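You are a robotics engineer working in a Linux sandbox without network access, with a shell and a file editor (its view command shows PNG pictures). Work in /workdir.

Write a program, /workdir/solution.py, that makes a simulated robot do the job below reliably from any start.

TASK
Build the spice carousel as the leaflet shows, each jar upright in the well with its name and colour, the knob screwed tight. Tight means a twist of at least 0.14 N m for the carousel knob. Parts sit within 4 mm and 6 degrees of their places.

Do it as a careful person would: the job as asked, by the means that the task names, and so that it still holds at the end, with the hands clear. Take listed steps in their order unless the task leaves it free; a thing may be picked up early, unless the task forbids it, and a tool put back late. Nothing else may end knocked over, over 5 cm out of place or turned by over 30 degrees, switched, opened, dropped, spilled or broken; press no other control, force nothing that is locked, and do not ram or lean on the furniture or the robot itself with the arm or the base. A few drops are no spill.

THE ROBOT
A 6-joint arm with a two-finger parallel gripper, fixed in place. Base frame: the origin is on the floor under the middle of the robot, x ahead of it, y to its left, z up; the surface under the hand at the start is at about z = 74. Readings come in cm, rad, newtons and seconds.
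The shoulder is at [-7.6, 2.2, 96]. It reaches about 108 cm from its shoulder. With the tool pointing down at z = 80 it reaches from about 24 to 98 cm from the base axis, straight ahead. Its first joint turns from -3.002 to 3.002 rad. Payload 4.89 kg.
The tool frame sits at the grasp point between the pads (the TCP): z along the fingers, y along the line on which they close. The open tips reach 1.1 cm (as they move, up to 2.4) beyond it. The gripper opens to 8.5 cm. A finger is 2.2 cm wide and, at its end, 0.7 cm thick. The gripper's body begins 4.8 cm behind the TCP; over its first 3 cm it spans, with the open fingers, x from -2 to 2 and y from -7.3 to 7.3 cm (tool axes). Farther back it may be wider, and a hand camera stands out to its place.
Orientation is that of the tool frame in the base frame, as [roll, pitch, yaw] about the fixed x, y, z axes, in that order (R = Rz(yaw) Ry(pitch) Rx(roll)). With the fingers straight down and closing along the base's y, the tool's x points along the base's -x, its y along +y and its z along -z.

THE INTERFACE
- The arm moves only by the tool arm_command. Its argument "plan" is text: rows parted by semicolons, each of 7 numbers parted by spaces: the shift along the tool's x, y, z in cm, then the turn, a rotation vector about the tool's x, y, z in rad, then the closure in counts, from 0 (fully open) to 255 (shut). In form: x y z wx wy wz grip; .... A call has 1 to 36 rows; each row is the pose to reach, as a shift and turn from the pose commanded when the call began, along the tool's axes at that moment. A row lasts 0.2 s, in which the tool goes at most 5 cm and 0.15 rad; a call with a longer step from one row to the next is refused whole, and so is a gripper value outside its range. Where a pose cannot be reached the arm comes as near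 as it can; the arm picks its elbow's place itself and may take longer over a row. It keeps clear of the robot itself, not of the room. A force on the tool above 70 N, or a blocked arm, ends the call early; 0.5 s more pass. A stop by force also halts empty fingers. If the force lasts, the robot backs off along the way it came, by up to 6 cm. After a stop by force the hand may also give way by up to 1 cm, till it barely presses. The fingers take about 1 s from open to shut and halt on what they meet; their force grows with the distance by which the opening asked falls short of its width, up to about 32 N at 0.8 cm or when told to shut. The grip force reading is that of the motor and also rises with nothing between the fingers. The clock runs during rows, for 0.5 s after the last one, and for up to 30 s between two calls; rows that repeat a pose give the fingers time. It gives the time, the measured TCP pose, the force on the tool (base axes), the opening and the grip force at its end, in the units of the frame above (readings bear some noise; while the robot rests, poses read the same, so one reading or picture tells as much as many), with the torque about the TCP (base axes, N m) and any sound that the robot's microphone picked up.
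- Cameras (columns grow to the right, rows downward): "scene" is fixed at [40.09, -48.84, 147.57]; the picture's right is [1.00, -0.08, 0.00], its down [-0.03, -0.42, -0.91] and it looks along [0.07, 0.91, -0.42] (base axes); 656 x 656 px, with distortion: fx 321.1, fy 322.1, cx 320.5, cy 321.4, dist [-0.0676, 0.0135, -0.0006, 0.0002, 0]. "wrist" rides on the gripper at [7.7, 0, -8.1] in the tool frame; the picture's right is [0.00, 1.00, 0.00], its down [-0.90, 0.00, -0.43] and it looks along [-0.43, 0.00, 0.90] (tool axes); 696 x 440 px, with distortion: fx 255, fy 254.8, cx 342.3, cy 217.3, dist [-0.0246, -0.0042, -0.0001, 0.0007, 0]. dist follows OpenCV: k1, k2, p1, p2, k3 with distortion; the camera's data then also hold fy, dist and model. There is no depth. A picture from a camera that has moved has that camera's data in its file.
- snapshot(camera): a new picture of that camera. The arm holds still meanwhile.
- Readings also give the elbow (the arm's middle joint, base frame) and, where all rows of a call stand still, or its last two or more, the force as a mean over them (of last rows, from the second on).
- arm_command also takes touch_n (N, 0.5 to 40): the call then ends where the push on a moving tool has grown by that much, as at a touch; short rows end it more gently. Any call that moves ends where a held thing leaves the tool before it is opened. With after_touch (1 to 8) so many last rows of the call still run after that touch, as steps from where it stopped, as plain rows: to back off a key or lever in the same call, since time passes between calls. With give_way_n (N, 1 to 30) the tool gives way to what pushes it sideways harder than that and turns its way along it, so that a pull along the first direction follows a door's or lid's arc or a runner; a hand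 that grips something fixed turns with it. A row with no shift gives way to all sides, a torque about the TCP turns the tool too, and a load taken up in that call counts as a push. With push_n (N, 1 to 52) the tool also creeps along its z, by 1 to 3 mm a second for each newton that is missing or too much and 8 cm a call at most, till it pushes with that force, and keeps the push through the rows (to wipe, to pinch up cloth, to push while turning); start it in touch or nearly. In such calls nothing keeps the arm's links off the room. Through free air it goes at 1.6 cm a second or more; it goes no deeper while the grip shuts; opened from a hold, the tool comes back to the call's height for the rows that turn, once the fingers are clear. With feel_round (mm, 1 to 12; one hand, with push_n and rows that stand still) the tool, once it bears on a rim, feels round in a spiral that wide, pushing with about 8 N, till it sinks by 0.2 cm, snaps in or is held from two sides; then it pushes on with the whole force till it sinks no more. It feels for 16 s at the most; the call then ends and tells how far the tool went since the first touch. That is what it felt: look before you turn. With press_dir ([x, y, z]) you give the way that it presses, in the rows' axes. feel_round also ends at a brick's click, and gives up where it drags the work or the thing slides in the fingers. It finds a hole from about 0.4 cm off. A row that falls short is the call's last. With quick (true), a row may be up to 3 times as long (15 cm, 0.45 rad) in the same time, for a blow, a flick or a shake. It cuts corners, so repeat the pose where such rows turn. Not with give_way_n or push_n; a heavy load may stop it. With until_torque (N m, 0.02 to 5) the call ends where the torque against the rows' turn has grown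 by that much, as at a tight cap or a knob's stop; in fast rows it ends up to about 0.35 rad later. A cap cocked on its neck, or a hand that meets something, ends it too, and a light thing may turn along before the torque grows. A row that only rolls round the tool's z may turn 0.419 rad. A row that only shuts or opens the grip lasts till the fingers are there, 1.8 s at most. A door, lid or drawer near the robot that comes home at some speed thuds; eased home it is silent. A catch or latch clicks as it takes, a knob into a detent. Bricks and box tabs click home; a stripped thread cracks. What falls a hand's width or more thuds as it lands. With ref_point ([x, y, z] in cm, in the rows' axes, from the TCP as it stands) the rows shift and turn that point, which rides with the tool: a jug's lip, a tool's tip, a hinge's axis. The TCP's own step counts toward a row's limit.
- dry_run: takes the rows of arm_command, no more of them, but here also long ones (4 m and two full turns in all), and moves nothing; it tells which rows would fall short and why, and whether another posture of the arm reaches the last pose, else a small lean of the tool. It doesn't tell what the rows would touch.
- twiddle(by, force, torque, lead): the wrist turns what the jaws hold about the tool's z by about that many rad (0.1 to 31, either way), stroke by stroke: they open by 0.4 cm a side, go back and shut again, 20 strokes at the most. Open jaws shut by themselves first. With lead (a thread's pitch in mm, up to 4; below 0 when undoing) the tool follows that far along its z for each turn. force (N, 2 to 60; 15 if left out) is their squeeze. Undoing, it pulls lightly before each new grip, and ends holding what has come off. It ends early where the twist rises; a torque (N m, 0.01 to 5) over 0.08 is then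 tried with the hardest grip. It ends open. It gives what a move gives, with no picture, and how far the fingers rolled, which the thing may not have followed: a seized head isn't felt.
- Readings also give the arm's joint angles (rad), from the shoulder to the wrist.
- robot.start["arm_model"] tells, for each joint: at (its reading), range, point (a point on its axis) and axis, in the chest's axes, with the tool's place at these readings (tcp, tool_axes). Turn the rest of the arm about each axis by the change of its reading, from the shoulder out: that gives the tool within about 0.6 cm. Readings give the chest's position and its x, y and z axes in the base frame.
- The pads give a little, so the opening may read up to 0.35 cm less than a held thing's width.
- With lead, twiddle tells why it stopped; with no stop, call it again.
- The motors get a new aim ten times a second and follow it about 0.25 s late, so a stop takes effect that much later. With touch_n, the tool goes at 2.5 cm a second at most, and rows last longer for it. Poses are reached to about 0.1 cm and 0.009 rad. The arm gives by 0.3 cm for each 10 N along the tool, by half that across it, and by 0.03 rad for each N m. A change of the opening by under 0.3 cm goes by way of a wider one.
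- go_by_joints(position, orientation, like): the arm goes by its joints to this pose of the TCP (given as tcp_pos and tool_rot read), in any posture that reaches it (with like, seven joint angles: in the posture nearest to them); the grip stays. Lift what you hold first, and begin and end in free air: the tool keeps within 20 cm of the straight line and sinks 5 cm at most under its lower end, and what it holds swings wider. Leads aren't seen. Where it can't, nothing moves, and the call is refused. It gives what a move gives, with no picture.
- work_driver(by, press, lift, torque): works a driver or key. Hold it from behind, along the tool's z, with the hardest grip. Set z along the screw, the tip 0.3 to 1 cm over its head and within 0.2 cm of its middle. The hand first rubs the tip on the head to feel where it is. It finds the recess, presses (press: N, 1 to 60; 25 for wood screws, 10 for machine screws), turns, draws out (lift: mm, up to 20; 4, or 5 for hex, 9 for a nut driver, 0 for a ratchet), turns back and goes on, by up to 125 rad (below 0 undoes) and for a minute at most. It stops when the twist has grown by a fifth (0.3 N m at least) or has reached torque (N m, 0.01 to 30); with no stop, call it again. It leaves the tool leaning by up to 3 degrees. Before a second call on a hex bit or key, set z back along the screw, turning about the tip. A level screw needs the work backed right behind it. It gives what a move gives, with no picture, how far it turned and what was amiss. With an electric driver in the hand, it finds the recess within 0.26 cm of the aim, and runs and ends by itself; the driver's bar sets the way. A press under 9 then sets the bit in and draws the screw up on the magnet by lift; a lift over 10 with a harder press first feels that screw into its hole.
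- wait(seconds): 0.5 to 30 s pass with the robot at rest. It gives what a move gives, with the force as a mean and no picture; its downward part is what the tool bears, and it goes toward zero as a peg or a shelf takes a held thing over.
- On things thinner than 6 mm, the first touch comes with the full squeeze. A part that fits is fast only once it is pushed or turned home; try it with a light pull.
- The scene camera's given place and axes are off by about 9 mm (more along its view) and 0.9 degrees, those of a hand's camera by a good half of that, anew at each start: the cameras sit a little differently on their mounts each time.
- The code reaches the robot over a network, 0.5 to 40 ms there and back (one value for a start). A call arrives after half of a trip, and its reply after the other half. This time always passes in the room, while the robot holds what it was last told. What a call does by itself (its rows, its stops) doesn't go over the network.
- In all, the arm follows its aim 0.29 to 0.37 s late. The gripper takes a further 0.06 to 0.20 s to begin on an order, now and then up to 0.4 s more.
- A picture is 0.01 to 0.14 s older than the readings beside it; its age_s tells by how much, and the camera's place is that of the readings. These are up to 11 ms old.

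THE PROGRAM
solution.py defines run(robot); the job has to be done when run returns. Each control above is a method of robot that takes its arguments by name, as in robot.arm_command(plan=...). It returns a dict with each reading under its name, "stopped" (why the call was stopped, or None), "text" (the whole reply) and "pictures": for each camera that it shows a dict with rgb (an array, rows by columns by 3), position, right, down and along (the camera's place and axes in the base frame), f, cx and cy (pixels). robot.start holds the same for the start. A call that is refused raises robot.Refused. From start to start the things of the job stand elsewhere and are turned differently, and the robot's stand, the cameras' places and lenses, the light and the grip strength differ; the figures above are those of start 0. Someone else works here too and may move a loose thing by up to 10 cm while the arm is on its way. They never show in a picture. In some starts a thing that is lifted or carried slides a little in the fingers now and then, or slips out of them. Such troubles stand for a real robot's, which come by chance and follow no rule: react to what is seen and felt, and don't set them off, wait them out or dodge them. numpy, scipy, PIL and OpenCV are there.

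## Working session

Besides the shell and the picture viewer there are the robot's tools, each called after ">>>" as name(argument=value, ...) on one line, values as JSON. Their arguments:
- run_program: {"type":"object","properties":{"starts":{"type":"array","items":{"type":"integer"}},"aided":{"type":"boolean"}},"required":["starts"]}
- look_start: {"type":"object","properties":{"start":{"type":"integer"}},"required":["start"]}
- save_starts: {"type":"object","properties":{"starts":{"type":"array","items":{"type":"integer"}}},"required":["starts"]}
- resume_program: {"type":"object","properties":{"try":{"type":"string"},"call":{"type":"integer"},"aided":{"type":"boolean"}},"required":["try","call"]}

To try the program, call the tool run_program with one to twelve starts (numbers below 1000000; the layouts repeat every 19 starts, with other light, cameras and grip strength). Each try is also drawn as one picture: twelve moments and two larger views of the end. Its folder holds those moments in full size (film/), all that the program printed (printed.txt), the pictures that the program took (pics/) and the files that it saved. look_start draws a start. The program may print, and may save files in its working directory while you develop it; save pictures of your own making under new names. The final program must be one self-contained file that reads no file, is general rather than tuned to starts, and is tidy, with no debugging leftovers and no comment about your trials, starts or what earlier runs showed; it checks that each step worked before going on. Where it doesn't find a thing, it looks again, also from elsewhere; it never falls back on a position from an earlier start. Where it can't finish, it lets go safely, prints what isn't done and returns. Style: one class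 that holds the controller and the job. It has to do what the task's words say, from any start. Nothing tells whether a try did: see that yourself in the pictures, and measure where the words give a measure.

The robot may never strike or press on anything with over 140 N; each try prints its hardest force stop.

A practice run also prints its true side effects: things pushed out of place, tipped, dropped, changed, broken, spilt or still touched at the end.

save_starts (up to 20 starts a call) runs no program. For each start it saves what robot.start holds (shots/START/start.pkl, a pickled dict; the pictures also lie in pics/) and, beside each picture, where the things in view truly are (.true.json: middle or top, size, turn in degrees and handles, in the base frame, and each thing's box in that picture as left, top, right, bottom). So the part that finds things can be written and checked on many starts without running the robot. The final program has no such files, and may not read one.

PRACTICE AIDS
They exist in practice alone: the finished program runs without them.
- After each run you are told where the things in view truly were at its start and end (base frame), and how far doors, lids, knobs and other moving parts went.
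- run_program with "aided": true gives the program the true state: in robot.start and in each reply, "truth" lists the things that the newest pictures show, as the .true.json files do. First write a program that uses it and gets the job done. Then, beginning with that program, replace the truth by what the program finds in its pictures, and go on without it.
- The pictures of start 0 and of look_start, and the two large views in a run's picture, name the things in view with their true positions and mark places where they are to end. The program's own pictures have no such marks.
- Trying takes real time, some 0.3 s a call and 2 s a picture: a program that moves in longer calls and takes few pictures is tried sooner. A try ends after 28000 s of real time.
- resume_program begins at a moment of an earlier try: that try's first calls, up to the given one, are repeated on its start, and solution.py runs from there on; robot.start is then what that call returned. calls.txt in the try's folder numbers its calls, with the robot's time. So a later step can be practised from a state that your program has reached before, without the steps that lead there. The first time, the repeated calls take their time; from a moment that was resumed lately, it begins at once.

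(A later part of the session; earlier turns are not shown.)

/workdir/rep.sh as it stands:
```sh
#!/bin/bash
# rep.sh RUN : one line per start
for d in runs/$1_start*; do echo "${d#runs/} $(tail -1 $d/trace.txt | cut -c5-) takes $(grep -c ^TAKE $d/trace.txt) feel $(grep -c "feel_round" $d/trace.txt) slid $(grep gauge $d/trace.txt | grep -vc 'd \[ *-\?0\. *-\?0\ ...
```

>>> run_program(starts=[38,39,41,46,47,50,52,53,56,43], aided=true)

```text
start 38: the program ran to its end; ended at 908 s after 423 calls; force stops 0; side effects: none; picture: runs/019_start38/film.png
truly, at the start (base frame, cm): carousel foot middle [41.0, 57.0, 85.3], turned 0.0 degrees; brass bearing middle [29.4, 38.1, 76.0], turned 119.0 degrees; spacer tube middle [68.6, 52.4, 78.8], turned 137.0 degrees; thyme jar middle [51.2, 72.1, 78.9], turned -23.0 degrees; sage jar middle [72.6, 36.7, 78.9], turned -86.0 degrees; mint jar middle [73.9, 51.8, 78.9], turned -173.0 degrees; rosemary jar middle [29.6, 49.9, 78.9], turned -93.0 degrees; garlic jar middle [64.1, 62.3, 78.9], turned 29.0 degrees; pepper jar middle [63.2, 36.6, 78.9], turned 5.0 degrees; walnut tier middle [17.5, 44.8, 77.4], turned 0.0 degrees; paprika jar middle [30.5, 68.2, 78.9], turned 16.0 degrees; cumin jar middle [72.3, 70.9, 78.9], turned -70.0 degrees; turmeric jar middle [47.7, 44.1, 78.9], turned -60.0 degrees; cloves jar middle [56.1, 37.9, 78.9], turned -143.0 degrees; sumac jar middle [71.2, 62.3, 78.9], turned -165.0 degrees; juniper jar middle [65.6, 72.5, 78.9], turned 158.0 degrees
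truly, at the end (base frame, cm): carousel foot middle [41.0, 57.0, 85.3], turned 0.0 degrees; rosemary jar middle [36.1, 54.5, 82.5], turned -35.0 degrees; garlic jar middle [40.8, 51.4, 82.5], turned 149.0 degrees; pepper jar middle [45.8, 53.9, 82.5], turned -38.0 degrees; walnut tier middle [41.1, 57.0, 80.6], turned -3.0 degrees; paprika jar middle [45.8, 59.9, 93.7], turned 27.0 degrees; cumin jar middle [40.9, 62.8, 93.7], turned -150.0 degrees; turmeric jar middle [35.9, 59.8, 93.7], turned -129.0 degrees; cloves jar middle [36.1, 54.2, 93.7], turned -52.0 degrees; sumac jar middle [41.0, 51.4, 93.7], turned -115.0 degrees; juniper jar middle [45.9, 54.3, 93.7], turned -150.0 degrees; bamboo tier middle [41.0, 57.0, 91.8], turned 0.0 degrees; carousel knob middle [41.0, 57.0, 97.3], turned -61.0 degrees; large beech board middle [41.0, 54.5, 74.7], turned 0.0 degrees
The carousel is built and its knob is tight.

start 39: the program did not end by itself; ended at 77 s after 60 calls; force stops 0; side effects: none; picture: runs/019_start39/film.png
truly, at the start (base frame, cm): carousel foot middle [46.1, 51.5, 85.3], turned 0.0 degrees; brass bearing middle [60.1, 39.8, 76.0], turned -86.0 degrees; spacer tube middle [39.8, 40.5, 78.8], turned -35.0 degrees; thyme jar middle [49.7, 63.5, 78.9], turned -132.0 degrees; sage jar middle [76.1, 29.8, 78.9], turned -152.0 degrees; mint jar middle [74.7, 44.9, 78.9], turned -7.0 degrees; rosemary jar middle [60.7, 33.2, 78.9], turned -101.0 degrees; garlic jar middle [85.3, 68.1, 76.0], turned 91.0 degrees; pepper jar middle [39.1, 62.5, 78.9], turned -108.0 degrees; walnut tier middle [22.5, 39.5, 77.4], turned 0.0 degrees; paprika jar middle [68.0, 38.6, 78.9], turned -22.0 degrees; cumin jar middle [59.0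, 67.5, 78.9], turned 18.0 degrees; turmeric jar middle [67.6, 53.3, 78.9], turned -104.0 degrees; cloves jar middle [59.8, 48.7, 78.9], turned -173.0 degrees; sumac jar middle [68.0, 30.8, 78.9], turned -147.0 degrees; juniper jar middle [73.3, 61.4, 78.9], turned -78.0 degrees
truly, at the end (base frame, cm): carousel foot middle [46.1, 51.5, 85.3], turned 0.0 degrees; brass bearing middle [60.1, 39.8, 76.0], turned -86.0 degrees; spacer tube middle [39.8, 40.5, 78.8], turned -35.0 degrees; thyme jar middle [49.7, 63.5, 78.9], turned -132.0 degrees; sage jar middle [76.1, 29.8, 78.9], turned -152.0 degrees; mint jar middle [74.7, 44.9, 78.9], turned -7.0 degrees; rosemary jar middle [60.7, 33.2, 78.9], turned -101.0 degrees; garlic jar middle [85.3, 68.1, 76.0], turned 91.0 degrees; pepper jar middle [39.1, 62.5, 78.9], turned -108.0 degrees; walnut tier middle [22.5, 39.5, 77.4], turned 0.0 degrees; paprika jar middle [68.0, 38.6, 78.9], turned -22.0 degrees; cumin jar middle [59.0, 67.5, 78.9], turned 18.0 degrees; turmeric jar middle [67.6, 53.3, 78.9], turned -104.0 degrees; cloves jar middle [59.8, 48.7, 78.9], turned -173.0 degrees; sumac jar middle [68.0, 30.8, 78.9], turned -147.0 degrees; juniper jar middle [73.3, 61.4, 78.9], turned -78.0 degrees

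start 41: the program ran to its end; ended at 873 s after 408 calls; force stops 0; side effects: none; picture: runs/019_start41/film.png
truly, at the start (base frame, cm): carousel foot middle [46.4, 54.1, 85.3], turned 8.0 degrees; brass bearing middle [41.7, 26.3, 76.0], turned 109.0 degrees; spacer tube middle [46.8, 25.9, 78.8], turned -35.0 degrees; thyme jar middle [49.3, 42.4, 78.9], turned 96.0 degrees; sage jar middle [67.9, 40.6, 78.9], turned -50.0 degrees; mint jar middle [60.4, 46.5, 78.9], turned -5.0 degrees; rosemary jar middle [64.8, 27.7, 78.9], turned 56.0 degrees; garlic jar middle [67.1, 49.0, 78.9], turned -121.0 degrees; pepper jar middle [73.4, 26.1, 78.9], turned -172.0 degrees; walnut tier middle [22.5, 34.8, 77.4], turned 0.0 degrees; paprika jar middle [78.2, 61.2, 78.9], turned 20.0 degrees; cumin jar middle [59.3, 62.2, 78.9], turned -15.0 degrees; turmeric jar middle [57.1, 40.7, 78.9], turned -6.0 degrees; cloves jar middle [42.1, 37.2, 78.9], turned -120.0 degrees; sumac jar middle [53.1, 25.7, 78.9], turned -11.0 degrees; juniper jar middle [76.2, 52.8, 78.9], turned 94.0 degrees
truly, at the end (base frame, cm): carousel foot middle [46.4, 54.1, 85.3], turned 8.0 degrees; spacer tube middle [46.5, 54.1, 86.2], turned -1.0 degrees; thyme jar middle [51.2, 56.8, 82.5], turned 34.0 degrees; sage jar middle [46.3, 59.8, 82.5], turned -10.0 degrees; mint jar middle [41.5, 56.9, 82.5], turned 133.0 degrees; rosemary jar middle [41.4, 51.1, 82.5], turned 6.0 degrees; garlic jar middle [46.2, 48.4, 82.5], turned -62.0 degrees; pepper jar middle [51.2, 51.1, 82.5], turned 179.0 degrees; walnut tier middle [46.3, 54.0, 80.6], turned -1.0 degrees; paprika jar middle [51.2, 56.8, 93.7], turned 12.0 degrees; cumin jar middle [46.3, 59.8, 93.7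], turned -126.0 degrees; turmeric jar middle [41.4, 57.0, 93.7], turned -78.0 degrees; cloves jar middle [41.3, 51.2, 93.7], turned -40.0 degrees; sumac jar middle [46.2, 48.3, 93.7], turned 82.0 degrees; juniper jar middle [51.3, 51.2, 93.7], turned 74.0 degrees; bamboo tier middle [46.3, 54.0, 91.8], turned 0.0 degrees
The carousel is built and its knob is tight.

start 46: the program ran to its end; ended at 877 s after 405 calls; force stops 0; side effects: none; picture: runs/019_start46/film.png
truly, at the start (base frame, cm): carousel foot middle [46.0, 57.0, 85.3], turned 0.0 degrees; brass bearing middle [65.2, 37.1, 76.0], turned -62.0 degrees; spacer tube middle [54.5, 69.2, 78.8], turned 2.0 degrees; thyme jar middle [73.1, 50.0, 78.9], turned 2.0 degrees; sage jar middle [44.5, 43.9, 78.9], turned 180.0 degrees; mint jar middle [75.8, 36.6, 78.9], turned 53.0 degrees; rosemary jar middle [55.6, 46.0, 78.9], turned 110.0 degrees; garlic jar middle [34.3, 62.7, 78.9], turned 93.0 degrees; pepper jar middle [44.1, 70.9, 78.9], turned 40.0 degrees; walnut tier middle [22.5, 44.8, 77.4], turned 0.0 degrees; paprika jar middle [57.5, 55.6, 78.9], turned -110.0 degrees; cumin jar middle [68.1, 56.7, 78.9], turned -32.0 degrees; turmeric jar middle [68.3, 70.9, 78.9], turned -45.0 degrees; cloves jar middle [75.5, 62.7, 78.9], turned 168.0 degrees; sumac jar middle [59.6, 37.4, 78.9], turned -178.0 degrees; juniper jar middle [36.0, 70.2, 78.9], turned -132.0 degrees
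truly, at the end (base frame, cm): carousel foot middle [46.0, 57.0, 85.3], turned 0.0 degrees; spacer tube middle [46.1, 57.0, 86.2], turned 2.0 degrees; sage jar middle [46.1, 62.6, 82.5], turned -139.0 degrees; mint jar middle [41.2, 59.8, 82.5], turned -33.0 degrees; rosemary jar middle [41.1, 54.1, 82.5], turned 120.0 degrees; garlic jar middle [46.1, 51.3, 82.5], turned 153.0 degrees; pepper jar middle [51.0, 54.1, 82.5], turned 12.0 degrees; walnut tier middle [46.1, 57.0, 80.6], turned 0.0 degrees; paprika jar middle [51.0, 59.7, 93.7], turned -99.0 degrees; cumin jar middle [46.1, 62.7, 93.7], turned -72.0 degrees; turmeric jar middle [41.1, 59.9, 93.7], turned -136.0 degrees; cloves jar middle [41.1, 54.1, 93.7], turned -114.0 degrees; sumac jar middle [46.0, 51.3, 93.7], turned -116.0 degrees; juniper jar middle [50.9, 54.0, 93.7], turned 144.0 degrees; bamboo tier middle [46.0, 56.9, 91.8], turned -1.0 degrees; carousel knob middle [46.0, 57.0, 97.3], turned -68.0 degrees
The carousel is built and its knob is tight.

start 47: the program ran to its end; ended at 1042 s after 509 calls; force stops 0; side effects: none; picture: runs/019_start47/film.png
truly, at the start (base frame, cm): carousel foot middle [51.8, -36.3, 85.3], turned -90.0 degrees; brass bearing middle [40.6, -29.2, 76.0], turned -60.0 degrees; spacer tube middle [54.4, -46.5, 78.8], turned 130.0 degrees; thyme jar middle [40.1, -43.0, 78.9], turned -128.0 degrees; sage jar middle [61.5, -58.1, 78.9], turned -89.0 degrees; mint jar middle [65.8, -66.6, 78.9], turned -67.0 degrees; rosemary jar middle [62.8, -32.9, 78.9], turned -85.0 degrees; garlic jar middle [65.4, -25.0, 78.9], turned 173.0 degrees; pepper jar middle [31.1, -66.8, 78.9], turned -29.0 degrees; walnut tier middle [39.8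, -12.7, 77.4], turned -90.0 degrees; paprika jar middle [31.9, -46.9, 78.9], turned 4.0 degrees; cumin jar middle [66.2, -44.5, 78.9], turned -145.0 degrees; turmeric jar middle [46.8, -66.6, 78.9], turned 50.0 degrees; cloves jar middle [31.5, -60.4, 78.9], turned -78.0 degrees; sumac jar middle [38.2, -50.8, 78.9], turned 133.0 degrees; juniper jar middle [67.5, -59.3, 78.9], turned 167.0 degrees
truly, at the end (base frame, cm): carousel foot middle [51.8, -36.3, 85.3], turned -90.0 degrees; spacer tube middle [51.8, -36.4, 86.2], turned 35.0 degrees; thyme jar middle [54.7, -41.1, 82.5], turned -108.0 degrees; sage jar middle [57.5, -36.2, 82.5], turned 151.0 degrees; mint jar middle [54.7, -31.3, 82.5], turned 160.0 degrees; rosemary jar middle [49.0, -31.4, 82.5], turned -45.0 degrees; garlic jar middle [46.2, -36.3, 82.5], turned -156.0 degrees; pepper jar middle [49.1, -41.2, 82.5], turned -88.0 degrees; walnut tier middle [51.8, -36.3, 80.6], turned -90.0 degrees; paprika jar middle [54.6, -41.2, 93.7], turned -16.0 degrees; cumin jar middle [57.5, -36.3, 93.7], turned 164.0 degrees; turmeric jar middle [54.7, -31.4, 93.7], turned 160.0 degrees; cloves jar middle [49.0, -31.3, 93.7], turned 23.0 degrees; sumac jar middle [46.1, -36.2, 93.7], turned 175.0 degrees; juniper jar middle [48.9, -41.2, 93.7], turned 127.0 degrees; bamboo tier middle [51.8, -36.3, 91.8], turned -91.0 degrees
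The carousel is built and its knob is tight.

start 50: the program ran to its end; ended at 355 s after 219 calls; force stops 0; side effects: none; picture: runs/019_start50/film.png
truly, at the start (base frame, cm): carousel foot middle [49.8, 48.1, 85.3], turned 3.0 degrees; brass bearing middle [58.3, 23.8, 75.4], turned -59.0 degrees; spacer tube middle [40.6, 36.0, 78.8], turned 172.0 degrees; thyme jar middle [67.1, 36.4, 78.9], turned 3.0 degrees; sage jar middle [59.7, 34.2, 78.9], turned -75.0 degrees; mint jar middle [78.4, 39.5, 78.9], turned 7.0 degrees; rosemary jar middle [44.3, 26.3, 78.9], turned 8.0 degrees; garlic jar middle [43.2, 60.2, 78.9], turned -135.0 degrees; pepper jar middle [71.7, 42.4, 78.9], turned -105.0 degrees; walnut tier middle [22.5, 34.8, 77.4], turned 0.0 degrees; paprika jar middle [55.6, 63.6, 78.9], turned 90.0 degrees; cumin jar middle [72.9, 62.1, 78.9], turned -86.0 degrees; turmeric jar middle [72.9, 25.7, 78.9], turned 140.0 degrees; cloves jar middle [78.8, 48.3, 78.9], turned -82.0 degrees; sumac jar middle [77.2, 32.5, 78.9], turned 74.0 degrees; juniper jar middle [66.4, 62.1, 78.9], turned -47.0 degrees
truly, at the end (base frame, cm): carousel foot middle [49.8, 48.1, 85.3], turned 3.0 degrees; brass bearing middle [58.3, 23.8, 75.4], turned -59.0 degrees; spacer tube middle [40.6, 36.0, 78.8], turned 172.0 degrees; thyme jar middle [67.1, 36.4, 78.9], turned 3.0 degrees; sage jar middle [59.7, 34.2, 78.9], turned -75.0 degrees; mint jar middle [78.4, 39.5, 78.9], turned 7.0 degrees; rosemary jar middle [44.3, 26.3, 78.9], turned 8.0 degrees; garlic jar middle [43.2, 60.2, 78.9], turned -135.0 degrees; pepper jar middle [71.7, 42.4, 78.9], turned -105.0 degrees; walnut tier middle [22.5, 34.8, 77.4], turned 0.0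 degrees; paprika jar middle [55.6, 63.6, 78.9], turned 90.0 degrees; cumin jar middle [72.9, 62.1, 78.9], turned -86.0 degrees; turmeric jar middle [72.9, 25.7, 78.9], turned 140.0 degrees; cloves jar middle [78.8, 48.3, 78.9], turned -82.0 degrees; sumac jar middle [77.2, 32.5, 78.9], turned 74.0 degrees; juniper jar middle [66.4, 62.1, 78.9], turned -47.0 degrees
Stopped: the parts are not where they were. Not fitted: bearing, walnut tier, garlic, pepper, thyme, sage, mint, rosemary, spacer, bamboo tier, sumac, juniper, paprika, cumin, turmeric, cloves, knob

start 52: the program ran to its end; ended at 892 s after 404 calls; force stops 0; side effects: none; picture: runs/019_start52/film.png
truly, at the start (base frame, cm): carousel foot middle [51.0, 47.0, 85.3], turned 0.0 degrees; brass bearing middle [43.1, 59.8, 76.0], turned -36.0 degrees; spacer tube middle [56.9, 35.8, 78.8], turned 164.0 degrees; thyme jar middle [57.5, 26.3, 78.9], turned 176.0 degrees; sage jar middle [62.9, 39.3, 78.9], turned -157.0 degrees; mint jar middle [83.8, 39.8, 78.9], turned 138.0 degrees; rosemary jar middle [80.1, 26.2, 78.9], turned -167.0 degrees; garlic jar middle [49.9, 58.3, 78.9], turned -95.0 degrees; pepper jar middle [64.2, 25.9, 78.9], turned 22.0 degrees; walnut tier middle [27.5, 34.8, 77.4], turned 0.0 degrees; paprika jar middle [74.8, 46.0, 78.9], turned 179.0 degrees; cumin jar middle [83.4, 54.7, 78.9], turned -123.0 degrees; turmeric jar middle [79.7, 33.0, 78.9], turned -7.0 degrees; cloves jar middle [59.2, 57.7, 78.9], turned 76.0 degrees; sumac jar middle [71.4, 38.9, 78.9], turned 90.0 degrees; juniper jar middle [76.1, 59.3, 78.9], turned 19.0 degrees
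truly, at the end (base frame, cm): carousel foot middle [51.0, 47.0, 85.3], turned 0.0 degrees; sage jar middle [50.9, 52.7, 82.5], turned -67.0 degrees; mint jar middle [46.1, 49.9, 82.5], turned -132.0 degrees; rosemary jar middle [46.1, 44.2, 82.5], turned -135.0 degrees; garlic jar middle [51.0, 41.4, 82.5], turned 38.0 degrees; walnut tier middle [51.0, 47.0, 80.6], turned 0.0 degrees; paprika jar middle [55.8, 49.8, 93.7], turned 146.0 degrees; cumin jar middle [51.0, 52.8, 93.7], turned 176.0 degrees; turmeric jar middle [46.1, 49.8, 93.7], turned 89.0 degrees; cloves jar middle [45.9, 44.1, 93.7], turned 146.0 degrees; sumac jar middle [50.9, 41.3, 93.7], turned 140.0 degrees; juniper jar middle [55.8, 44.2, 93.7], turned 59.0 degrees; bamboo tier middle [51.0, 47.0, 91.8], turned 0.0 degrees; carousel knob middle [51.0, 47.0, 97.3], turned -81.0 degrees; large beech board middle [51.0, 44.5, 74.7], turned 0.0 degrees
The carousel is built and its knob is tight.

start 53: the program ran to its end; ended at 867 s after 407 calls; force stops 0; side effects: none; picture: runs/019_start53/film.png
truly, at the start (base frame, cm): carousel foot middle [56.0, 47.0, 85.3], turned 0.0 degrees; brass bearing middle [44.3, 37.3, 76.0], turned 114.0 degrees; spacer tube middle [86.5, 34.9, 78.8], turned -134.0 degrees; thyme jar middle [78.8, 47.2, 78.9], turned -156.0 degrees; sage jar middle [88.0, 49.2, 78.9], turned 64.0 degrees; mint jar middle [63.3, 33.7, 78.9], turned 51.0 degrees; rosemary jar middle [87.0, 25.5, 78.9], turned 39.0 degrees; garlic jar middle [69.9, 35.7, 78.9], turned -107.0 degrees; pepper jar middle [76.9, 27.3, 78.9], turned 96.0 degrees; walnut tier middle [32.5, 34.8, 77.4], turned 0.0 degrees; paprika jar middle [55.3, 29.0, 78.9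], turned 93.0 degrees; cumin jar middle [88.0, 57.7, 78.9], turned -56.0 degrees; turmeric jar middle [62.5, 26.3, 78.9], turned -48.0 degrees; cloves jar middle [88.5, 41.3, 78.9], turned -153.0 degrees; sumac jar middle [55.1, 58.8, 78.9], turned 150.0 degrees; juniper jar middle [77.6, 56.1, 78.9], turned -7.0 degrees
truly, at the end (base frame, cm): carousel foot middle [56.1, 47.0, 85.3], turned 0.0 degrees; mint jar middle [51.3, 49.8, 82.5], turned -168.0 degrees; rosemary jar middle [51.2, 44.0, 82.5], turned 99.0 degrees; garlic jar middle [56.1, 41.2, 82.5], turned -55.0 degrees; pepper jar middle [61.0, 44.0, 82.5], turned 104.0 degrees; walnut tier middle [56.1, 46.9, 80.6], turned -1.0 degrees; paprika jar middle [61.0, 49.9, 93.7], turned 144.0 degrees; cumin jar middle [56.0, 52.7, 93.7], turned -144.0 degrees; turmeric jar middle [51.1, 49.6, 93.7], turned 53.0 degrees; cloves jar middle [51.2, 44.0, 93.7], turned -63.0 degrees; sumac jar middle [56.2, 41.3, 93.7], turned -90.0 degrees; juniper jar middle [61.1, 44.3, 93.7], turned 2.0 degrees; bamboo tier middle [56.1, 46.9, 91.8], turned 1.0 degrees; carousel knob middle [56.1, 47.0, 97.3], turned 164.0 degrees; large beech board middle [56.0, 44.5, 74.7], turned 0.0 degrees
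The carousel is built and its knob is tight.

start 56: the program ran to its end; ended at 1062 s after 488 calls; force stops 0; side effects: none; picture: runs/019_start56/film.png
truly, at the start (base frame, cm): carousel foot middle [51.0, 52.0, 85.3], turned 0.0 degrees; brass bearing middle [65.1, 31.8, 76.0], turned -73.0 degrees; spacer tube middle [45.0, 33.2, 78.8], turned 159.0 degrees; thyme jar middle [43.8, 40.8, 78.9], turned -41.0 degrees; sage jar middle [78.7, 51.9, 78.9], turned 121.0 degrees; mint jar middle [74.1, 37.2, 78.9], turned 114.0 degrees; rosemary jar middle [63.5, 48.3, 78.9], turned -142.0 degrees; garlic jar middle [72.8, 60.0, 78.9], turned 67.0 degrees; pepper jar middle [51.2, 30.5, 78.9], turned -168.0 degrees; walnut tier middle [27.5, 39.8, 77.4], turned 0.0 degrees; paprika jar middle [53.7, 64.0, 78.9], turned -138.0 degrees; cumin jar middle [79.7, 61.1, 78.9], turned 0.0 degrees; turmeric jar middle [85.7, 65.0, 78.9], turned -3.0 degrees; cloves jar middle [77.0, 30.4, 78.9], turned 80.0 degrees; sumac jar middle [62.8, 55.8, 78.9], turned 38.0 degrees; juniper jar middle [70.6, 67.9, 78.9], turned -127.0 degrees
truly, at the end (base frame, cm): carousel foot middle [51.0, 52.0, 85.3], turned 0.0 degrees; mint jar middle [46.0, 54.7, 82.5], turned 24.0 degrees; rosemary jar middle [46.2, 48.9, 82.5], turned -146.0 degrees; garlic jar middle [51.1, 46.3, 82.5], turned 148.0 degrees; pepper jar middle [55.9, 49.2, 82.5], turned -178.0 degrees; walnut tier middle [51.0, 51.9, 80.6], turned 1.0 degrees; paprika jar middle [55.9, 54.8, 93.7], turned -170.0 degrees; cumin jar middle [50.9, 57.6, 93.7], turned 100.0 degrees; turmeric jar middle [46.2, 54.8, 93.7], turned -150.0 degrees; cloves jar middle [45.9, 49.1, 93.7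], turned 170.0 degrees; sumac jar middle [51.0, 46.3, 93.7], turned -105.0 degrees; juniper jar middle [55.8, 49.1, 93.7], turned -76.0 degrees; bamboo tier middle [51.0, 51.9, 91.8], turned 0.0 degrees; carousel knob middle [51.0, 52.0, 97.3], turned -95.0 degrees; large beech board middle [51.0, 49.5, 74.7], turned 0.0 degrees
The carousel is built and its knob is tight.

start 43: the program ran to its end; ended at 1237 s after 541 calls; force stops 0; side effects: none; picture: runs/019_start43/film.png
truly, at the start (base frame, cm): carousel foot middle [46.0, 52.0, 85.3], turned 0.0 degrees; brass bearing middle [57.1, 39.5, 76.0], turned 2.0 degrees; spacer tube middle [49.2, 40.9, 78.8], turned -152.0 degrees; thyme jar middle [67.6, 38.0, 78.9], turned 7.0 degrees; sage jar middle [45.1, 34.4, 78.9], turned 11.0 degrees; mint jar middle [75.9, 61.1, 78.9], turned -69.0 degrees; rosemary jar middle [57.5, 32.9, 78.9], turned -82.0 degrees; garlic jar middle [82.5, 57.2, 77.2], turned -84.0 degrees; pepper jar middle [63.4, 45.6, 78.9], turned -166.0 degrees; walnut tier middle [27.0, 38.2, 77.4], turned 97.0 degrees; paprika jar middle [60.5, 53.4, 78.9], turned 7.0 degrees; cumin jar middle [84.1, 68.5, 76.0], turned 98.0 degrees; turmeric jar middle [77.4, 42.6, 78.9], turned 125.0 degrees; cloves jar middle [53.2, 63.1, 78.9], turned -31.0 degrees; sumac jar middle [78.9, 32.5, 78.9], turned -57.0 degrees; juniper jar middle [64.5, 62.2, 78.9], turned 87.0 degrees
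truly, at the end (base frame, cm): carousel foot middle [46.1, 52.1, 85.3], turned 0.0 degrees; sage jar middle [46.2, 57.8, 82.5], turned -40.0 degrees; mint jar middle [41.2, 54.9, 82.5], turned -139.0 degrees; rosemary jar middle [41.0, 49.3, 82.5], turned -84.0 degrees; garlic jar middle [46.0, 46.4, 82.5], turned 12.0 degrees; walnut tier middle [46.0, 52.0, 80.6], turned -2.0 degrees; paprika jar middle [51.0, 54.9, 93.7], turned 14.0 degrees; cumin jar middle [46.1, 57.7, 93.7], turned 104.0 degrees; turmeric jar middle [41.2, 54.8, 93.7], turned -134.0 degrees; cloves jar middle [41.1, 49.1, 93.7], turned 30.0 degrees; sumac jar middle [46.0, 46.3, 93.7], turned 13.0 degrees; juniper jar middle [51.0, 49.2, 93.7], turned 68.0 degrees; bamboo tier middle [46.0, 52.0, 91.8], turned 1.0 degrees; carousel knob middle [46.1, 52.1, 97.3], turned 113.0 degrees; large beech board middle [46.0, 49.5, 74.7], turned 0.0 degrees
The carousel is built and its knob is tight.
```

```bash
cd /workdir; ./rep.sh 019; cat runs/019_start39/printed.txt | tail; tail -12 runs/019_start39/trace.txt | cut -c1-600; ls runs/019_start39; tail -3 runs/019_start39/calls.txt | cut -c1-200
```

```text
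019_start38 real 1155 cpu 60 takes 18 feel 0 slid 5
019_start39  [('foot', 0.93, [46.1, 51.5, 85.2], 1.0), ('bearing', 0.89, [60.1, 39.7, 76.0], 1.0), ('spacer', 0.85, [39.8, 40.5, 78.8], 1.0), ('knob', 0.87, [52.8, 40.0, 78.5], 1.0), ('walnut tier', 0.91, [22.5, 39.5, 77.3], 1.0), ('bamboo tier', 0.91, [22.6, 58.9, 77.2], 1.0), ('garlic', 0.65, [85.4, 68.1, 75.9], -0.01), ('pepper', 0.78, [39.1, 62.5, 78.8], 1.0), ('thyme', 0.83, [49.7, 63.5, 78.9], 1.0), ('sage', 0.79, [76.1, 29.8, 78.9], 1.0), ('mint', 0.88, [74.7, 44.9, 78.9], 1.0), ('rosemary', 0.84, [60.7, 33.2, 78.9], 1.0), ('sumac', 0.85, [68.0, 30.8, 78.9], 1.0), ('juniper', 0.87, [73.4, 61.4, 78.9], 1.0), ('paprika', 0.84, [68.0, 38.6, 78.9], 1.0), ('cumin', 0.83, [59.0, 67.5, 78.9], 1.0), ('turmeric', 0.88, [67.6, 53.3, 78.9], 1.0), ('cloves', 0.83, [59.9, 48.6, 78.9], 1.0)] missing [] takes 0 feel 0 slid 0
019_start41 real 1199 cpu 59 takes 17 feel 1 slid 6
019_start43 real 1540 cpu 220 takes 23 feel 0 slid 6
019_start46 real 1150 cpu 111 takes 17 feel 0 slid 5
019_start47 real 1348 cpu 91 takes 21 feel 0 slid 1
     mint #167  the parts are not where they were
     spacer #245  the spacer cannot be put down as it sits in 
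     spacer #276  the spacer cannot be put down as it sits in 
     spacer #307  the spacer cannot be put down as it sits in 
019_start50 real 392 cpu 52 takes 10 feel 0 slid 0
     bearing #82  the parts are not where they were
     bearing #97  the parts are not where they were
     bearing #112  the parts are not where they were
     bearing #127  the parts are not where they were
     bearing #142  the parts are not where they were
     bearing #157  the parts are not where they were
     bearing #172  the parts are not where they were
     bearing #187  the parts are not where they were
     bearing #202  the parts are not where they were
     bearing #217  the parts are not where they were
     bearing #217  the parts are not where they were
019_start52 real 1100 cpu 56 takes 17 feel 0 slid 4
019_start53 real 1114 cpu 56 takes 17 feel 0 slid 4
019_start56 real 1282 cpu 90 takes 21 feel 0 slid 5
     walnut #101  the held thing left the tool; the commanded 
     rosemary #235  the held thing left the tool; the commanded 
     turmeric #371  the turmeric is not in the hand
  #50 snap 24
  #51 arm_ 14  t 64.6 [20.75, 44.89, 102.28] F [-1.6, -0.3, 0.1] w 8.5  off [ 0.02 -0.15 -0.02] 0.1
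  #52 snap 25
  #53 arm_ 11  t 67.5 [30.67, 45.51, 102.44] F [0.0, 0.1, 1.2] w 8.5  off [ 0.1   0.04 -0.06] 0.3
  #54 snap 26
  #55 arm_ 10  t 70.4 [23.77, 68.05, 103.01] F [0.3, -0.2, -0.3] w 8.5  off [-0.1   0.19 -0.1 ] 0.2
  #56 snap 27
  #57 arm_ 16  t 74.4 [20.3, 49.67, 102.53] F [0.4, -0.8, -0.3] w 8.5  off [ 0.01 -0.06  0.03] 0.3
  #58 snap 28
  #59 arm_ 11  t 77.4 [27.11, 42.47, 102.23] F [-0.5, -0.8, -0.2] w 8.5  off [ 0.04 -0.01 -0.07] 0.1
  #60 snap 29
FIND [('foot', 0.93, [46.1, 51.5, 85.2], 1.0), ('bearing', 0.89, [60.1, 39.7, 76.0], 1.0), ('spacer', 0.85, [39.8, 40.5, 78.8], 1.0), ('knob', 0.87, [52.8, 40.0, 78.5], 1.0), ('walnut tier', 0.91, [22.5, 39.5, 77.3], 1.0), ('bamboo tier', 0.91, [22.6, 58.9, 77.2], 1.0), ('garlic', 0.65, [85.4, 68.1, 75.9], -0.01), ('pepper', 0.78, [39.1, 62.5, 78.8], 1.0), ('thyme', 0.83, [49.7, 63.5, 78.9], 1.0), ('sage', 0.79, [76.1, 29.8, 78.9], 1.0), ('mint', 0.88, [74.7, 44.9, 78.9], 1.0), ('rosemary', 0.84, [60.7, 33.2, 78.9], 1.0), ('sumac', 0.85, [68.0, 30.8, 78.9], 1.0), ('juniper', 0.87, [73.4, 61.4,
calls.txt
film
film.png
pics
printed.txt
solution.py
trace.txt
58 74.4 s snapshot
59 77.4 s arm_command
60 77.4 s snapshot
```

```bash
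cd /workdir && grep -v '^  #' runs/019_start50/trace.txt | cut -c1-330 | head -50
```

```text
FIND [('foot', 0.94, [49.8, 48.0, 85.2], 1.0), ('bearing', 0.73, [58.3, 23.6, 75.3], 0.89), ('spacer', 0.86, [40.6, 35.9, 78.8], 1.0), ('knob', 0.85, [65.6, 42.9, 78.5], 1.0), ('walnut tier', 0.92, [22.5, 34.7, 77.4], 1.0), ('bamboo tier', 0.92, [22.5, 54.1, 77.2], 1.0), ('garlic', 0.82, [43.2, 60.1, 78.9], 1.0), ('pepper', 0.74
FIND [('bearing', 0.73, [58.3, 23.7, 75.3], 1.0)] missing []
TAKE bearing cost 2.9 lean 40 tilt 40 goal [49.79 47.99 76.99] [0. 0. 1.]  span 3.4
    follow True bearing a0.60 m0.63 at [58.3  23.54 75.32] tilt 0.0 err [ 0.   -0.26 -0.08] T26
    follow True bearing a0.62 m0.63 at [58.33 23.42 75.32] tilt 0.0 err [ 0.03 -0.38 -0.08] T26
    follow False bearing a0.42 m0.65 at [58.33 23.42 75.32] tilt 0.0 err [ 0.03 -0.38 -0.08] T26
TROUBLE the parts are not where they were
FIND [] missing []
    follow True bearing a0.75 m2.92 at [58.3  23.67 75.31] tilt 0.0 err [ 0.   -0.13 -0.09] T26
TAKE bearing cost 2.9 lean 40 tilt 40 goal [49.79 47.99 76.99] [0. 0. 1.]  span 3.4
    follow True bearing a0.61 m0.63 at [58.34 23.44 75.32] tilt 0.0 err [ 0.04 -0.36 -0.08] T26
    follow True bearing a0.63 m0.63 at [58.35 23.4  75.32] tilt 0.0 err [ 0.05 -0.4  -0.08] T26
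    follow False bearing a0.41 m0.65 at [58.35 23.4  75.32] tilt 0.0 err [ 0.05 -0.4  -0.08] T26
TROUBLE the parts are not where they were
FIND [] missing []
    follow True bearing a0.76 m2.92 at [58.3  23.62 75.31] tilt 0.0 err [ 0.   -0.18 -0.09] T26
TAKE bearing cost 2.9 lean 40 tilt 40 goal [49.79 47.99 76.99] [0. 0. 1.]  span 3.4
    follow True bearing a0.63 m0.63 at [58.31 23.52 75.31] tilt 0.0 err [ 0.01 -0.28 -0.09] T26
    follow True bearing a0.63 m0.63 at [58.33 23.44 75.32] tilt 0.0 err [ 0.03 -0.36 -0.08] T26
    follow False bearing a0.44 m0.65 at [58.33 23.44 75.32] tilt 0.0 err [ 0.03 -0.36 -0.08] T26
TROUBLE the parts are not where they were
FIND [] missing []
    follow True bearing a0.76 m2.92 at [58.32 23.63 75.31] tilt 0.0 err [ 0.02 -0.17 -0.09] T26
TAKE bearing cost 2.9 lean 40 tilt 40 goal [49.79 47.99 76.99] [0. 0. 1.]  span 3.4
    follow True bearing a0.59 m0.63 at [58.26 23.6  75.31] tilt 0.0 err [-0.04 -0.2  -0.09] T26
    follow True bearing a0.68 m0.63 at [58.31 23.37 75.32] tilt 0.0 err [ 0.01 -0.43 -0.08] T26
    follow False bearing a0.38 m0.65 at [58.31 23.37 75.32] tilt 0.0 err [ 0.01 -0.43 -0.08] T26
TROUBLE the parts are not where they were
FIND [] missing []
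    follow True bearing a0.76 m2.92 at [58.3  23.63 75.31] tilt 0.0 err [ 0.   -0.17 -0.09] T26
TAKE bearing cost 2.9 lean 40 tilt 40 goal [49.79 47.99 76.99] [0. 0. 1.]  span 3.4
    follow True bearing a0.62 m0.63 at [58.31 23.56 75.31] tilt 0.0 err [ 0.01 -0.24 -0.09] T26
    follow True bearing a0.63 m0.63 at [58.33 23.43 75.31] tilt 0.0 err [ 0.03 -0.37 -0.09] T26
    follow False bearing a0.41 m0.65 at [58.33 23.43 75.31] tilt 0.0 err [ 0.03 -0.37 -0.09] T26
TROUBLE the parts are not where they were
FIND [] missing []
    follow True bearing a0.76 m2.91 at [58.31 23.65 75.31] tilt 0.0 err [ 0.01 -0.15 -0.09] T26
TAKE bearing cost 2.9 lean 40 tilt 40 goal [49.79 47.99 76.99] [0. 0. 1.]  span 3.4
    follow True bearing a0.64 m0.63 at [58.36 23.76 75.31] tilt 0.0 err [ 0.06 -0.04 -0.09] T26
    follow True bearing a0.60 m0.63 at [58.33 24.02 75.31] tilt 0.0 err [ 0.03  0.22 -0.09] T26
    follow False bearing a0.41 m0.65 at [58.33 24.02 75.31] tilt 0.0 err [ 0.03  0.22 -0.09] T26
TROUBLE the parts are not where they were
FIND [] missing []
    follow True bearing a0.74 m2.93 at [58.31 23.68 75.31] tilt 0.0 err [ 0.01 -0.12 -0.09] T26
TAKE bearing cost 2.9 lean 40 tilt 40 goal [49.79 47.99 76.99] [0. 0. 1.]  span 3.4
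    follow True bearing a0.60 m0.63 at [58.35 23.71 75.31] tilt 0.0 err [ 0.05 -0.09 -0.09] T26
    follow True bearing a0.53 m0.63 at [58.34 24.04 75.31] tilt 0.0 err [ 0.04  0.24 -0.09] T26
    follow False bearing a0.40 m0.65 at [58.34 24.04 75.31] tilt 0.0 err [ 0.04  0.24 -0.09] T26
TROUBLE the parts are not where they were
FIND [] missing []
```

```bash
cd /workdir && free -g; cat /sys/fs/cgroup/memory.max 2>/dev/null; cat /sys/fs/cgroup/memory.events 2>/dev/null; dmesg 2>/dev/null | tail -5; cat src/30_camera.py src/50_board.py src/55_clear.py
```

```text
               total        used        free      shared  buff/cache   available
Mem:               3           0           3           0           0           3
Swap:              0           0           0

    # ------------------------------------------------------------------ pictures

    def snap(self):
        return self.view_of(self.robot.snapshot(camera="wrist")["pictures"]["wrist"])

    def camera_pose(self, picture):
        axes = Rotation.from_matrix(np.c_[picture["right"], picture["down"], picture["along"]])
        return self.pose(picture["position"], axes.as_rotvec())

    def view_of(self, picture):
        """A picture with its camera, its edges and the mask of what the hand leaves free."""
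        given = self.camera_pose(picture)
        self.tool = given @ np.linalg.inv(self.camera_seat)
        lens = np.array([[picture["f"], 0, picture["cx"]],
                         [0, picture.get("fy", picture["f"]), picture["cy"]], [0, 0, 1]])
        rgb = np.ascontiguousarray(picture["rgb"], np.uint8)
        view = Record(rgb=rgb, given=given, pose=given @ self.mount, lens=lens,
                      dist=np.asarray(picture.get("dist", np.zeros(5)), float),
                      tone=np.log(cv2.GaussianBlur(rgb.astype(np.float32), (0, 0), 0.6) + 30),
                      tool=self.tool, width=self.width)
        view.edges = {0: self.edge_field(view.tone)}
        self.mask_hand(view)
        return view

    def blot(self, view, mask, points, value):
        cv2.fillConvexPoly(mask, cv2.convexHull(self.project(view, points).round().astype(np.int32)), value)

    def mask_hand(self, view):
        covered = np.zeros(view.rgb.shape[:2], np.uint8)
        for corners in self.box_corners(self.hand_boxes(view.width)[:len(FINGER_BOXES) + 2]):
            self.blot(view, covered, self.to_world(view.tool, corners), 1)
        grow = 41 if np.allclose(self.mount, np.eye(4)) else 7
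        covered = cv2.dilate(covered, np.ones((grow, grow), np.uint8))
        view.free = np.pad(1 - covered[3:-3, 3:-3], 3).astype(np.float32)

    @staticmethod
    def edge_field(tone, faint=0.02):
        """Per pixel, cosine and sine of twice the edge's direction, fading out for faint edges."""
        dx = cv2.Sobel(tone, cv2.CV_32F, 1, 0, scale=0.125)
        dy = cv2.Sobel(tone, cv2.CV_32F, 0, 1, scale=0.125)
        xx, yy, xy = (np.einsum("ijk,ijk->ij", a, b) for a, b in ((dx, dx), (dy, dy), (dx, dy)))
        return np.dstack([xx - yy, 2 * xy]) / (xx + yy + 3 * faint ** 2)[..., None]

    def project(self, view, points):
        local = self.to_local(view.pose, points).astype(np.float32)
        depth = np.maximum(local[..., 2], 0.1)
        x, y = local[..., 0] / depth, local[..., 1] / depth
        k1, k2, p1, p2, k3 = view.dist.tolist()
        (fx, _, cx), (_, fy, cy) = view.lens[:2].tolist()
        r2 = np.minimum(x * x + y * y, 4.0)
        scale = 1 + r2 * (k1 + r2 * (k2 + r2 * k3)) + 2 * (p1 * y + p2 * x)
        return np.stack([fx * (x * scale + p2 * r2) + cx, fy * (y * scale + p1 * r2) + cy], -1)

    @staticmethod
    def sample(image, pixels, method=cv2.INTER_LINEAR):
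        grid = pixels.astype(np.float32).reshape(pixels.shape[0], -1, 2)
        return cv2.remap(image, grid, None, method).reshape(pixels.shape[:-1] + image.shape[2:])

    def plan_view(self, view, frame, half, cell):
        """Where the cells of a level grid round the frame's origin lie in a picture."""
        columns, rows = (2 * np.round(np.asarray(half) / cell / 4).astype(int) + 1).tolist()
        x, y = np.meshgrid(np.arange(columns + 2) - (columns + 1) / 2, np.arange(rows + 2) - (rows + 1) / 2)
        coarse = self.project(view, self.to_world(frame, 4 * cell * np.dstack([x, y, 0 * x])))
        return np.ascontiguousarray(cv2.resize(coarse, None, fx=4, fy=4)[4:-4, 4:-4])

    def steepness(self, view, frame, shape, cell):
        """For each cell of a plan view, 1 if the camera is right above it, and less the more it looks aslant."""
        eye = self.to_local(frame, view.pose[:3, 3])
        y, x = (cell * (np.arange(count) - count / 2) for count in shape)
        return (1 / (1 + ((x - eye[0]) ** 2 + (y[:, None] - eye[1]) ** 2) / eye[2] ** 2)).astype(np.float32)

    @staticmethod
    def cell_position(index, shape, cell):
        """The place of a cell (row, column) of a plan view, in the plan's frame."""
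        row, column = index
        return cell * np.stack([column - (shape[1] - 1) / 2, row - (shape[0] - 1) / 2, 0 * row], -1)

    def calibrate(self, views):
        """Finds how the camera really sits on the hand: rays to the same feature have to meet."""
        sift = cv2.SIFT_create(nfeatures=900, contrastThreshold=0.015, enable_precise_upscale=True)
        rays, marks = [], []
        for view in views:
            mask = cv2.erode(view.free.astype(np.uint8), np.ones((9, 9), np.uint8))
            keys, mark = sift.detectAndCompute(cv2.cvtColor(view.rgb, cv2.COLOR_RGB2GRAY), mask)
            if len(keys) > 1:
                flat = cv2.undistortPointsIter(np.array([[key.pt] for key in keys]), view.lens, view.dist,
                                               None, None, (cv2.TERM_CRITERIA_COUNT, 30, 0))[:, 0]
            rays.append(self.unit(np.c_[flat, np.ones(len(flat))]) if len(keys) > 1 else None)
            marks.append(mark)
        pairs = [(i, j, rays[i][best.queryIdx], rays[j][best.trainIdx])
                 for i, j in itertools.combinations(range(len(views)), 2)
                 if rays[i] is not None and rays[j] is not None
                 for best, second in cv2.BFMatcher().knnMatch(marks[i], marks[j], k=2)
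                 if best.distance < 0.7 * second.distance]
        if len(pairs) < 200:
            raise self.Trouble("too few features to calibrate the camera")
        first, second, ray_a, ray_b = map(np.array, zip(*pairs))
        given = np.array([view.given for view in views])

        def misses(mount):
            cameras = given @ self.pose(mount[:3], mount[3:])
            a = np.einsum("nij,nj->ni", cameras[first, :3, :3], ray_a)
            b = np.einsum("nij,nj->ni", cameras[second, :3, :3], ray_b)
            baseline = cameras[second, :3, 3] - cameras[first, :3, 3]
            normal_a, normal_b = np.cross(baseline, a), np.cross(baseline, b)
            spread = np.sqrt(np.sum(normal_a ** 2 + normal_b ** 2, 1) + 1e-9)
            return views[0].lens[0, 0] * np.sum(normal_a * b, 1) / spread

        mount = np.zeros(6)
        for scale in (3.0, 1.0, 0.3):
            mount = least_squares(misses, mount, loss="cauchy", f_scale=scale, x_scale=[1] * 3 + [0.02] * 3).x
        self.set_mount(self.pose(mount[:3], mount[3:]), views)

    def set_mount(self, mount, views):
        self.mount = mount
        for view in views:
            view.pose = view.given @ self.mount
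            self.mask_hand(view)

    # ------------------------------------------------------------------ the board and its surroundings

    def match_board(self, views, frame, half, cell, yaws):
        """The best place for the board's outline, wood inside and grey outside, and how well it fits."""
        total, count = 0.0, 0.0
        for view in views:
            pixels = self.plan_view(view, frame, half, cell)
            free = self.sample(view.free, pixels)
            total = total + free * self.sample(view.tone[..., 0] - view.tone[..., 2], pixels)
            count = count + free
        warmth = np.where(count > 0.5, total / np.maximum(count, 0.5), np.nan).astype(np.float32)
        size = warmth.shape[::-1]
        reach = np.round(BOARD_HALF / cell).astype(int).tolist()
        best = (-np.inf, frame)
        for yaw in yaws:
            turn = cv2.getRotationMatrix2D(((size[0] - 1) / 2, (size[1] - 1) / 2), np.degrees(yaw), 1)
            turned = cv2.warpAffine(warmth, turn, size, borderValue=np.nan)
            sides = []
            for axis, distance, window in ((1, reach[0], (1, 2 * reach[1] + 1)), (0, reach[1], (2 * reach[0] + 1, 1))):
                drop = np.nan_to_num(np.roll(turned, 2, axis) - np.roll(turned, -2, axis))
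                drop = cv2.GaussianBlur(cv2.blur(np.tanh(drop / 0.25), window), (0, 0), 1)
                sides += [np.roll(drop, -distance, axis), -np.roll(drop, distance, axis)]
            fit = (np.mean(sides, 0) + np.min(sides, 0)) / 2
            index = np.unravel_index(np.argmax(fit), fit.shape)
            if fit[index] > best[0]:
                best = fit[index], frame @ self.pose(turn=yaw * UP) @ self.pose(self.cell_position(index, fit.shape, cell))
        return best

    def find_board(self):
        """Looks round from high up. The board's y axis is made to point away from the robot."""
        bearings = np.linspace(-1.2, 1.2, 7) * (-1 if self.tool[1, 3] > 0 else 1)
        views = []
        for distance, twist in ((56, 1.3), (62, -1.3), (45, 0.0)):
            for bearing in bearings:
                place = (self.base + distance * self.heading(bearing)) * (1, 1, 0) + (TABLE_Z + 52) * UP
                self.travel(self.raised(self.pointing_down(place, bearing + twist, -0.1), 0))
                views.append(self.snap())
            level = self.pose((self.base[0] + 30, 0, TABLE_Z + BOARD_THICKNESS))
            fit, board = self.match_board(views, level, (120, 120), 0.5, np.radians(np.arange(0, 180, 1.5)))
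            if fit > 0.3:
                faces_robot = self.to_local(board, self.base)[1] < 0
                self.board = board if faces_robot else board @ self.pose(turn=np.pi * UP)
                return
        raise self.Trouble("the board with the parts is not in sight")

    def viewpoint(self, target, distance, yaw, slant=0.0):
        """A clear pose from which the camera sees the target, from as nearly above as the reach allows."""
        outward = self.unit((target - self.base) * (1, 1, 0))
        for lean, more, swing in itertools.product(np.arange(0, 1.0, 0.1), (0, 6, 12), (0, 0.5, -0.5, 1.5, -1.5)):
            sight = self.pose(target, lean * np.cross(outward, UP)) @ self.pointing_down((0, 0, 0), yaw + swing, slant)
            pose = sight @ self.pose((0, 0, -distance - more), (0, 0.12, 0)) @ self.pose(-self.camera_seat[:3, 3])
            if self.reachable(pose, 1.0) and self.clearance(pose[None])[0] > 2.5:
                return pose
        return None

    def look(self, sights):
        """Pictures for a list of (target, distance, yaw, slant); those out of reach are left out."""
        views = []
        for sight in sights:
            pose = self.viewpoint(*sight)
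            way = pose is not None and self.way_to(pose)
            if way:
                self.command(way)
                self.require(self.reply["stopped"])
                views.append(self.snap())
                if self.held:
                    self.blot(views[-1], views[-1].free, self.to_world(self.held_pose(), self.held.shape.skin), 0)
        return views

    def look_over_board(self, twist=0.0):
        """Pictures along three rows over the board and a margin round it, the hand turned anew for each."""
        sights = []
        for row, (y, turn) in enumerate(((-15, -1.4), (1, 0.1), (17, 1.5))):
            for x in np.linspace(-35, 35, 6) * (-1) ** row:
                target = self.to_world(self.board, np.array([x, y, 0]))
                sights.append((target, 38, self.bearing(target) + turn + twist, 0.0))
        return self.look(sights)

    def bearing(self, point):
        return np.arctan2(point[1] - self.base[1], point[0] - self.base[0])

    def measure_board(self, views):
        """Fits the board anew with the calibrated camera, and takes its colour as the measure for others."""
        _, self.board = self.match_board(views, self.board, BOARD_HALF + 6, 0.2, np.radians(np.arange(-3, 3, 0.2)))
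        samples = []
        for view in views:
            pixels = self.plan_view(view, self.board, BOARD_HALF - 4, 1.0)
            samples.append(self.sample(view.rgb, pixels)[self.sample(view.free, pixels) > 0.9])
        self.gain = BOARD_COLOUR / np.median(np.vstack(samples), 0)

    def texture_match(self, views, height):
        """For each cell round the board, how well the pictures agree that there is a surface at this height."""
        frame = self.shifted(self.board, height * UP)
        total, squares, weights, square_weights = 0.0, 0.0, 0.0, 0.0
        for view in views:
            pixels = self.plan_view(view, frame, SEARCH_HALF, CLUTTER_CELL)
            weight = cv2.erode(self.sample(view.free, pixels), np.ones((3, 3)))
            weight *= self.steepness(view, frame, weight.shape, CLUTTER_CELL)
            detail = self.sample(view.tone, pixels)
            detail -= cv2.GaussianBlur(detail, (0, 0), 1.5)
            detail *= (weight / np.sqrt(cv2.GaussianBlur(np.sum(detail ** 2, 2), (0, 0), 1.2) + 0.001))[..., None]
            total, squares = total + detail, squares + detail ** 2
            weights, square_weights = weights + weight, square_weights + weight ** 2
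        return cv2.GaussianBlur(np.sum(total ** 2 - squares, 2) / (weights ** 2 - square_weights + 0.5), (0, 0), 1)

    def map_clutter(self, views):
        """A grid of distances to all that stands round the board and is no part of the kit."""
        heights = np.arange(-BOARD_THICKNESS, 25, 0.65)
        match = np.array([self.texture_match(views, height) for height in heights])
        relief = median_filter(np.where(match.max(0) > 0.42, heights[match.argmax(0)], -9), 5)
        cells = self.cell_position(np.indices(relief.shape), relief.shape, CLUTTER_CELL)
        relief[(abs(cells[..., :2]) < BOARD_HALF + 1.5).all(-1) | (cells[..., 1] < 1 - BOARD_HALF[1])] = -9
        surface = self.to_world(self.board, cells + relief[..., None] * UP)
        relief[(relief < -0.5) | (self.distance_to(self.parts.values(), surface) < 1.6)] = -9
        tall = grey_closing(np.where(relief > 7, 1.15 * relief, -9), 19)
        patches = label(tall > 0)[0]
        specks = np.bincount(patches.ravel())[patches] < 300
        relief[specks] = tall[specks] = 5
        levels = CLUTTER_CELL * np.arange(100) - BOARD_THICKNESS
        solid = levels < np.maximum(grey_closing(relief, 7), tall)[..., None]
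        self.clutter = CLUTTER_CELL * (distance_transform_edt(~solid) - distance_transform_edt(solid))

    # ------------------------------------------------------------------ keeping clear

    @staticmethod
    def tip_reach(width):
        """How far the fingertips stand beyond the TCP at this opening."""
        return np.sqrt(5.72 ** 2 - (min(width, 8.5) / 2 - 0.55) ** 2) - 3.28

    def hand_boxes(self, width):
        tip = self.tip_reach(width)
        return np.vstack([FINGER_BOXES + (0, 0, width / 2, width / 2, tip, tip), BODY_BOXES])

    @staticmethod
    def box_corners(boxes):
        corners = boxes[:, list(itertools.product((0, 1), (2, 3), (4, 5)))]
        return np.vstack([corners, corners * (1, -1, 1)])

    @staticmethod
    def box_skins(boxes, spacing):
        """Points all over the faces of the boxes and of their mirror images."""
        skins = []
        for box in boxes.reshape(-1, 3, 2):
            grid = np.stack(np.meshgrid(*(np.linspace(a, b, int((b - a) / spacing) + 2) for a, b in box)), -1)
            skins.append(grid[(grid[..., None] == box).any((-1, -2))])
        return np.unique(np.vstack(skins + [skin * (1, -1, 1) for skin in skins]).round(3), axis=0)

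    def bulk(self, tools, width):
        """For each tool pose: the fingers, the hand and the arm, each as points and the radius round them."""
        width = round(width, 1)
        if width not in self.hand_skins:
            boxes = self.hand_boxes(width)
            self.hand_skins[width] = self.box_skins(boxes[:2], 0.7), self.box_skins(boxes[2:], 1.1)
        fingers, hand = self.hand_skins[width]
        neck = np.arange(-11.5, -22, -1.5)[:, None] * UP
        segments = self.links(self.joints(tools)[0])[1]
        arm = np.linspace(segments[:, :, 0], segments[:, :, 1], 16, axis=1).reshape(len(tools), -1, 3)
        return [(self.to_world(tools, fingers), 0.0), (self.to_world(tools, hand), 0.25),
                (self.to_world(tools, neck), 4.3), (arm, 6.0)]

    def gaps(self, bulk, parts):
        """For each pose, the gaps between each piece of the bulk and the table, board, clutter and parts."""
        gaps = []
        for points, radius in bulk:
            local = self.to_local(self.board, points)
            beyond = np.dstack([abs(local[..., :2]) - BOARD_HALF, local[..., 2]])
            board = np.linalg.norm(np.maximum(beyond, 0), axis=-1) + np.minimum(beyond.max(-1), 0)
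            size = np.array(self.clutter.shape)
            index = (local[..., [1, 0, 2]] + BOARD_THICKNESS * UP) / CLUTTER_CELL + size / 2 * (1, 1, 0)
            distances = [np.minimum(board, local[..., 2] + BOARD_THICKNESS),
                         self.clutter[tuple(np.moveaxis(np.clip(index.astype(int), 0, size - 1), -1, 0))]]
            low, high = points.min((0, 1)), points.max((0, 1))
            for part in parts:
                middle = self.middle(part)
                if np.linalg.norm(middle - np.clip(middle, low, high)) < part.shape.size + 3:
                    distances.append(self.distance_to([part], points))
            gaps += [distance.min(1) - radius for distance in distances]
        return np.array(gaps).T

    def others(self, part):
        return [other for other in self.parts.values() if other is not part]

    def clearance(self, tools):
        """For each tool pose, the least gap round the arm, the hand and what it holds."""
        if self.board is None:
            return tools[:, 2, 3] - TABLE_Z - UNKNOWN_HEIGHT
        bulk = self.bulk(tools, max(self.opening, self.width))
        if self.held:
            bulk.append((self.to_world(tools @ np.linalg.inv(self.grip), self.held.shape.skin), 0.0))
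        if self.clutter is None or "foot" not in self.parts:
            return np.min([points[..., 2].min(1) - radius for points, radius in bulk], 0) - TABLE_Z - UNKNOWN_HEIGHT
        return self.gaps(bulk, self.others(self.held)).min(1)

    def way_to(self, goal):
        """The poses from free air to free air, rising on the way as far as it takes to keep clear, or None."""
        at_ends = self.clearance(np.array([self.aim, goal])).min()
        for wanted in (min(at_ends, 2.5) - 0.25, min(at_ends, 0.9) - 0.4):
            for height in (0, *range(int(TABLE_Z) + 12, int(TABLE_Z) + 56, 4)):
                up, down = ([self.raised(end, level) for level in np.arange(height, end[2, 3], -7.0)]
                            for end in (self.aim, goal))
                poses = self.sweep([self.aim, *up[::-1], *down, goal], 2.5 if self.held else 4.2)
                if self.clearance(np.array(poses)).min() > wanted:
                    return poses
        return None

    def travel(self, goal):
        way = self.way_to(goal)
        self.require(self.command(way) if way else "there is no clear way for the arm")
```

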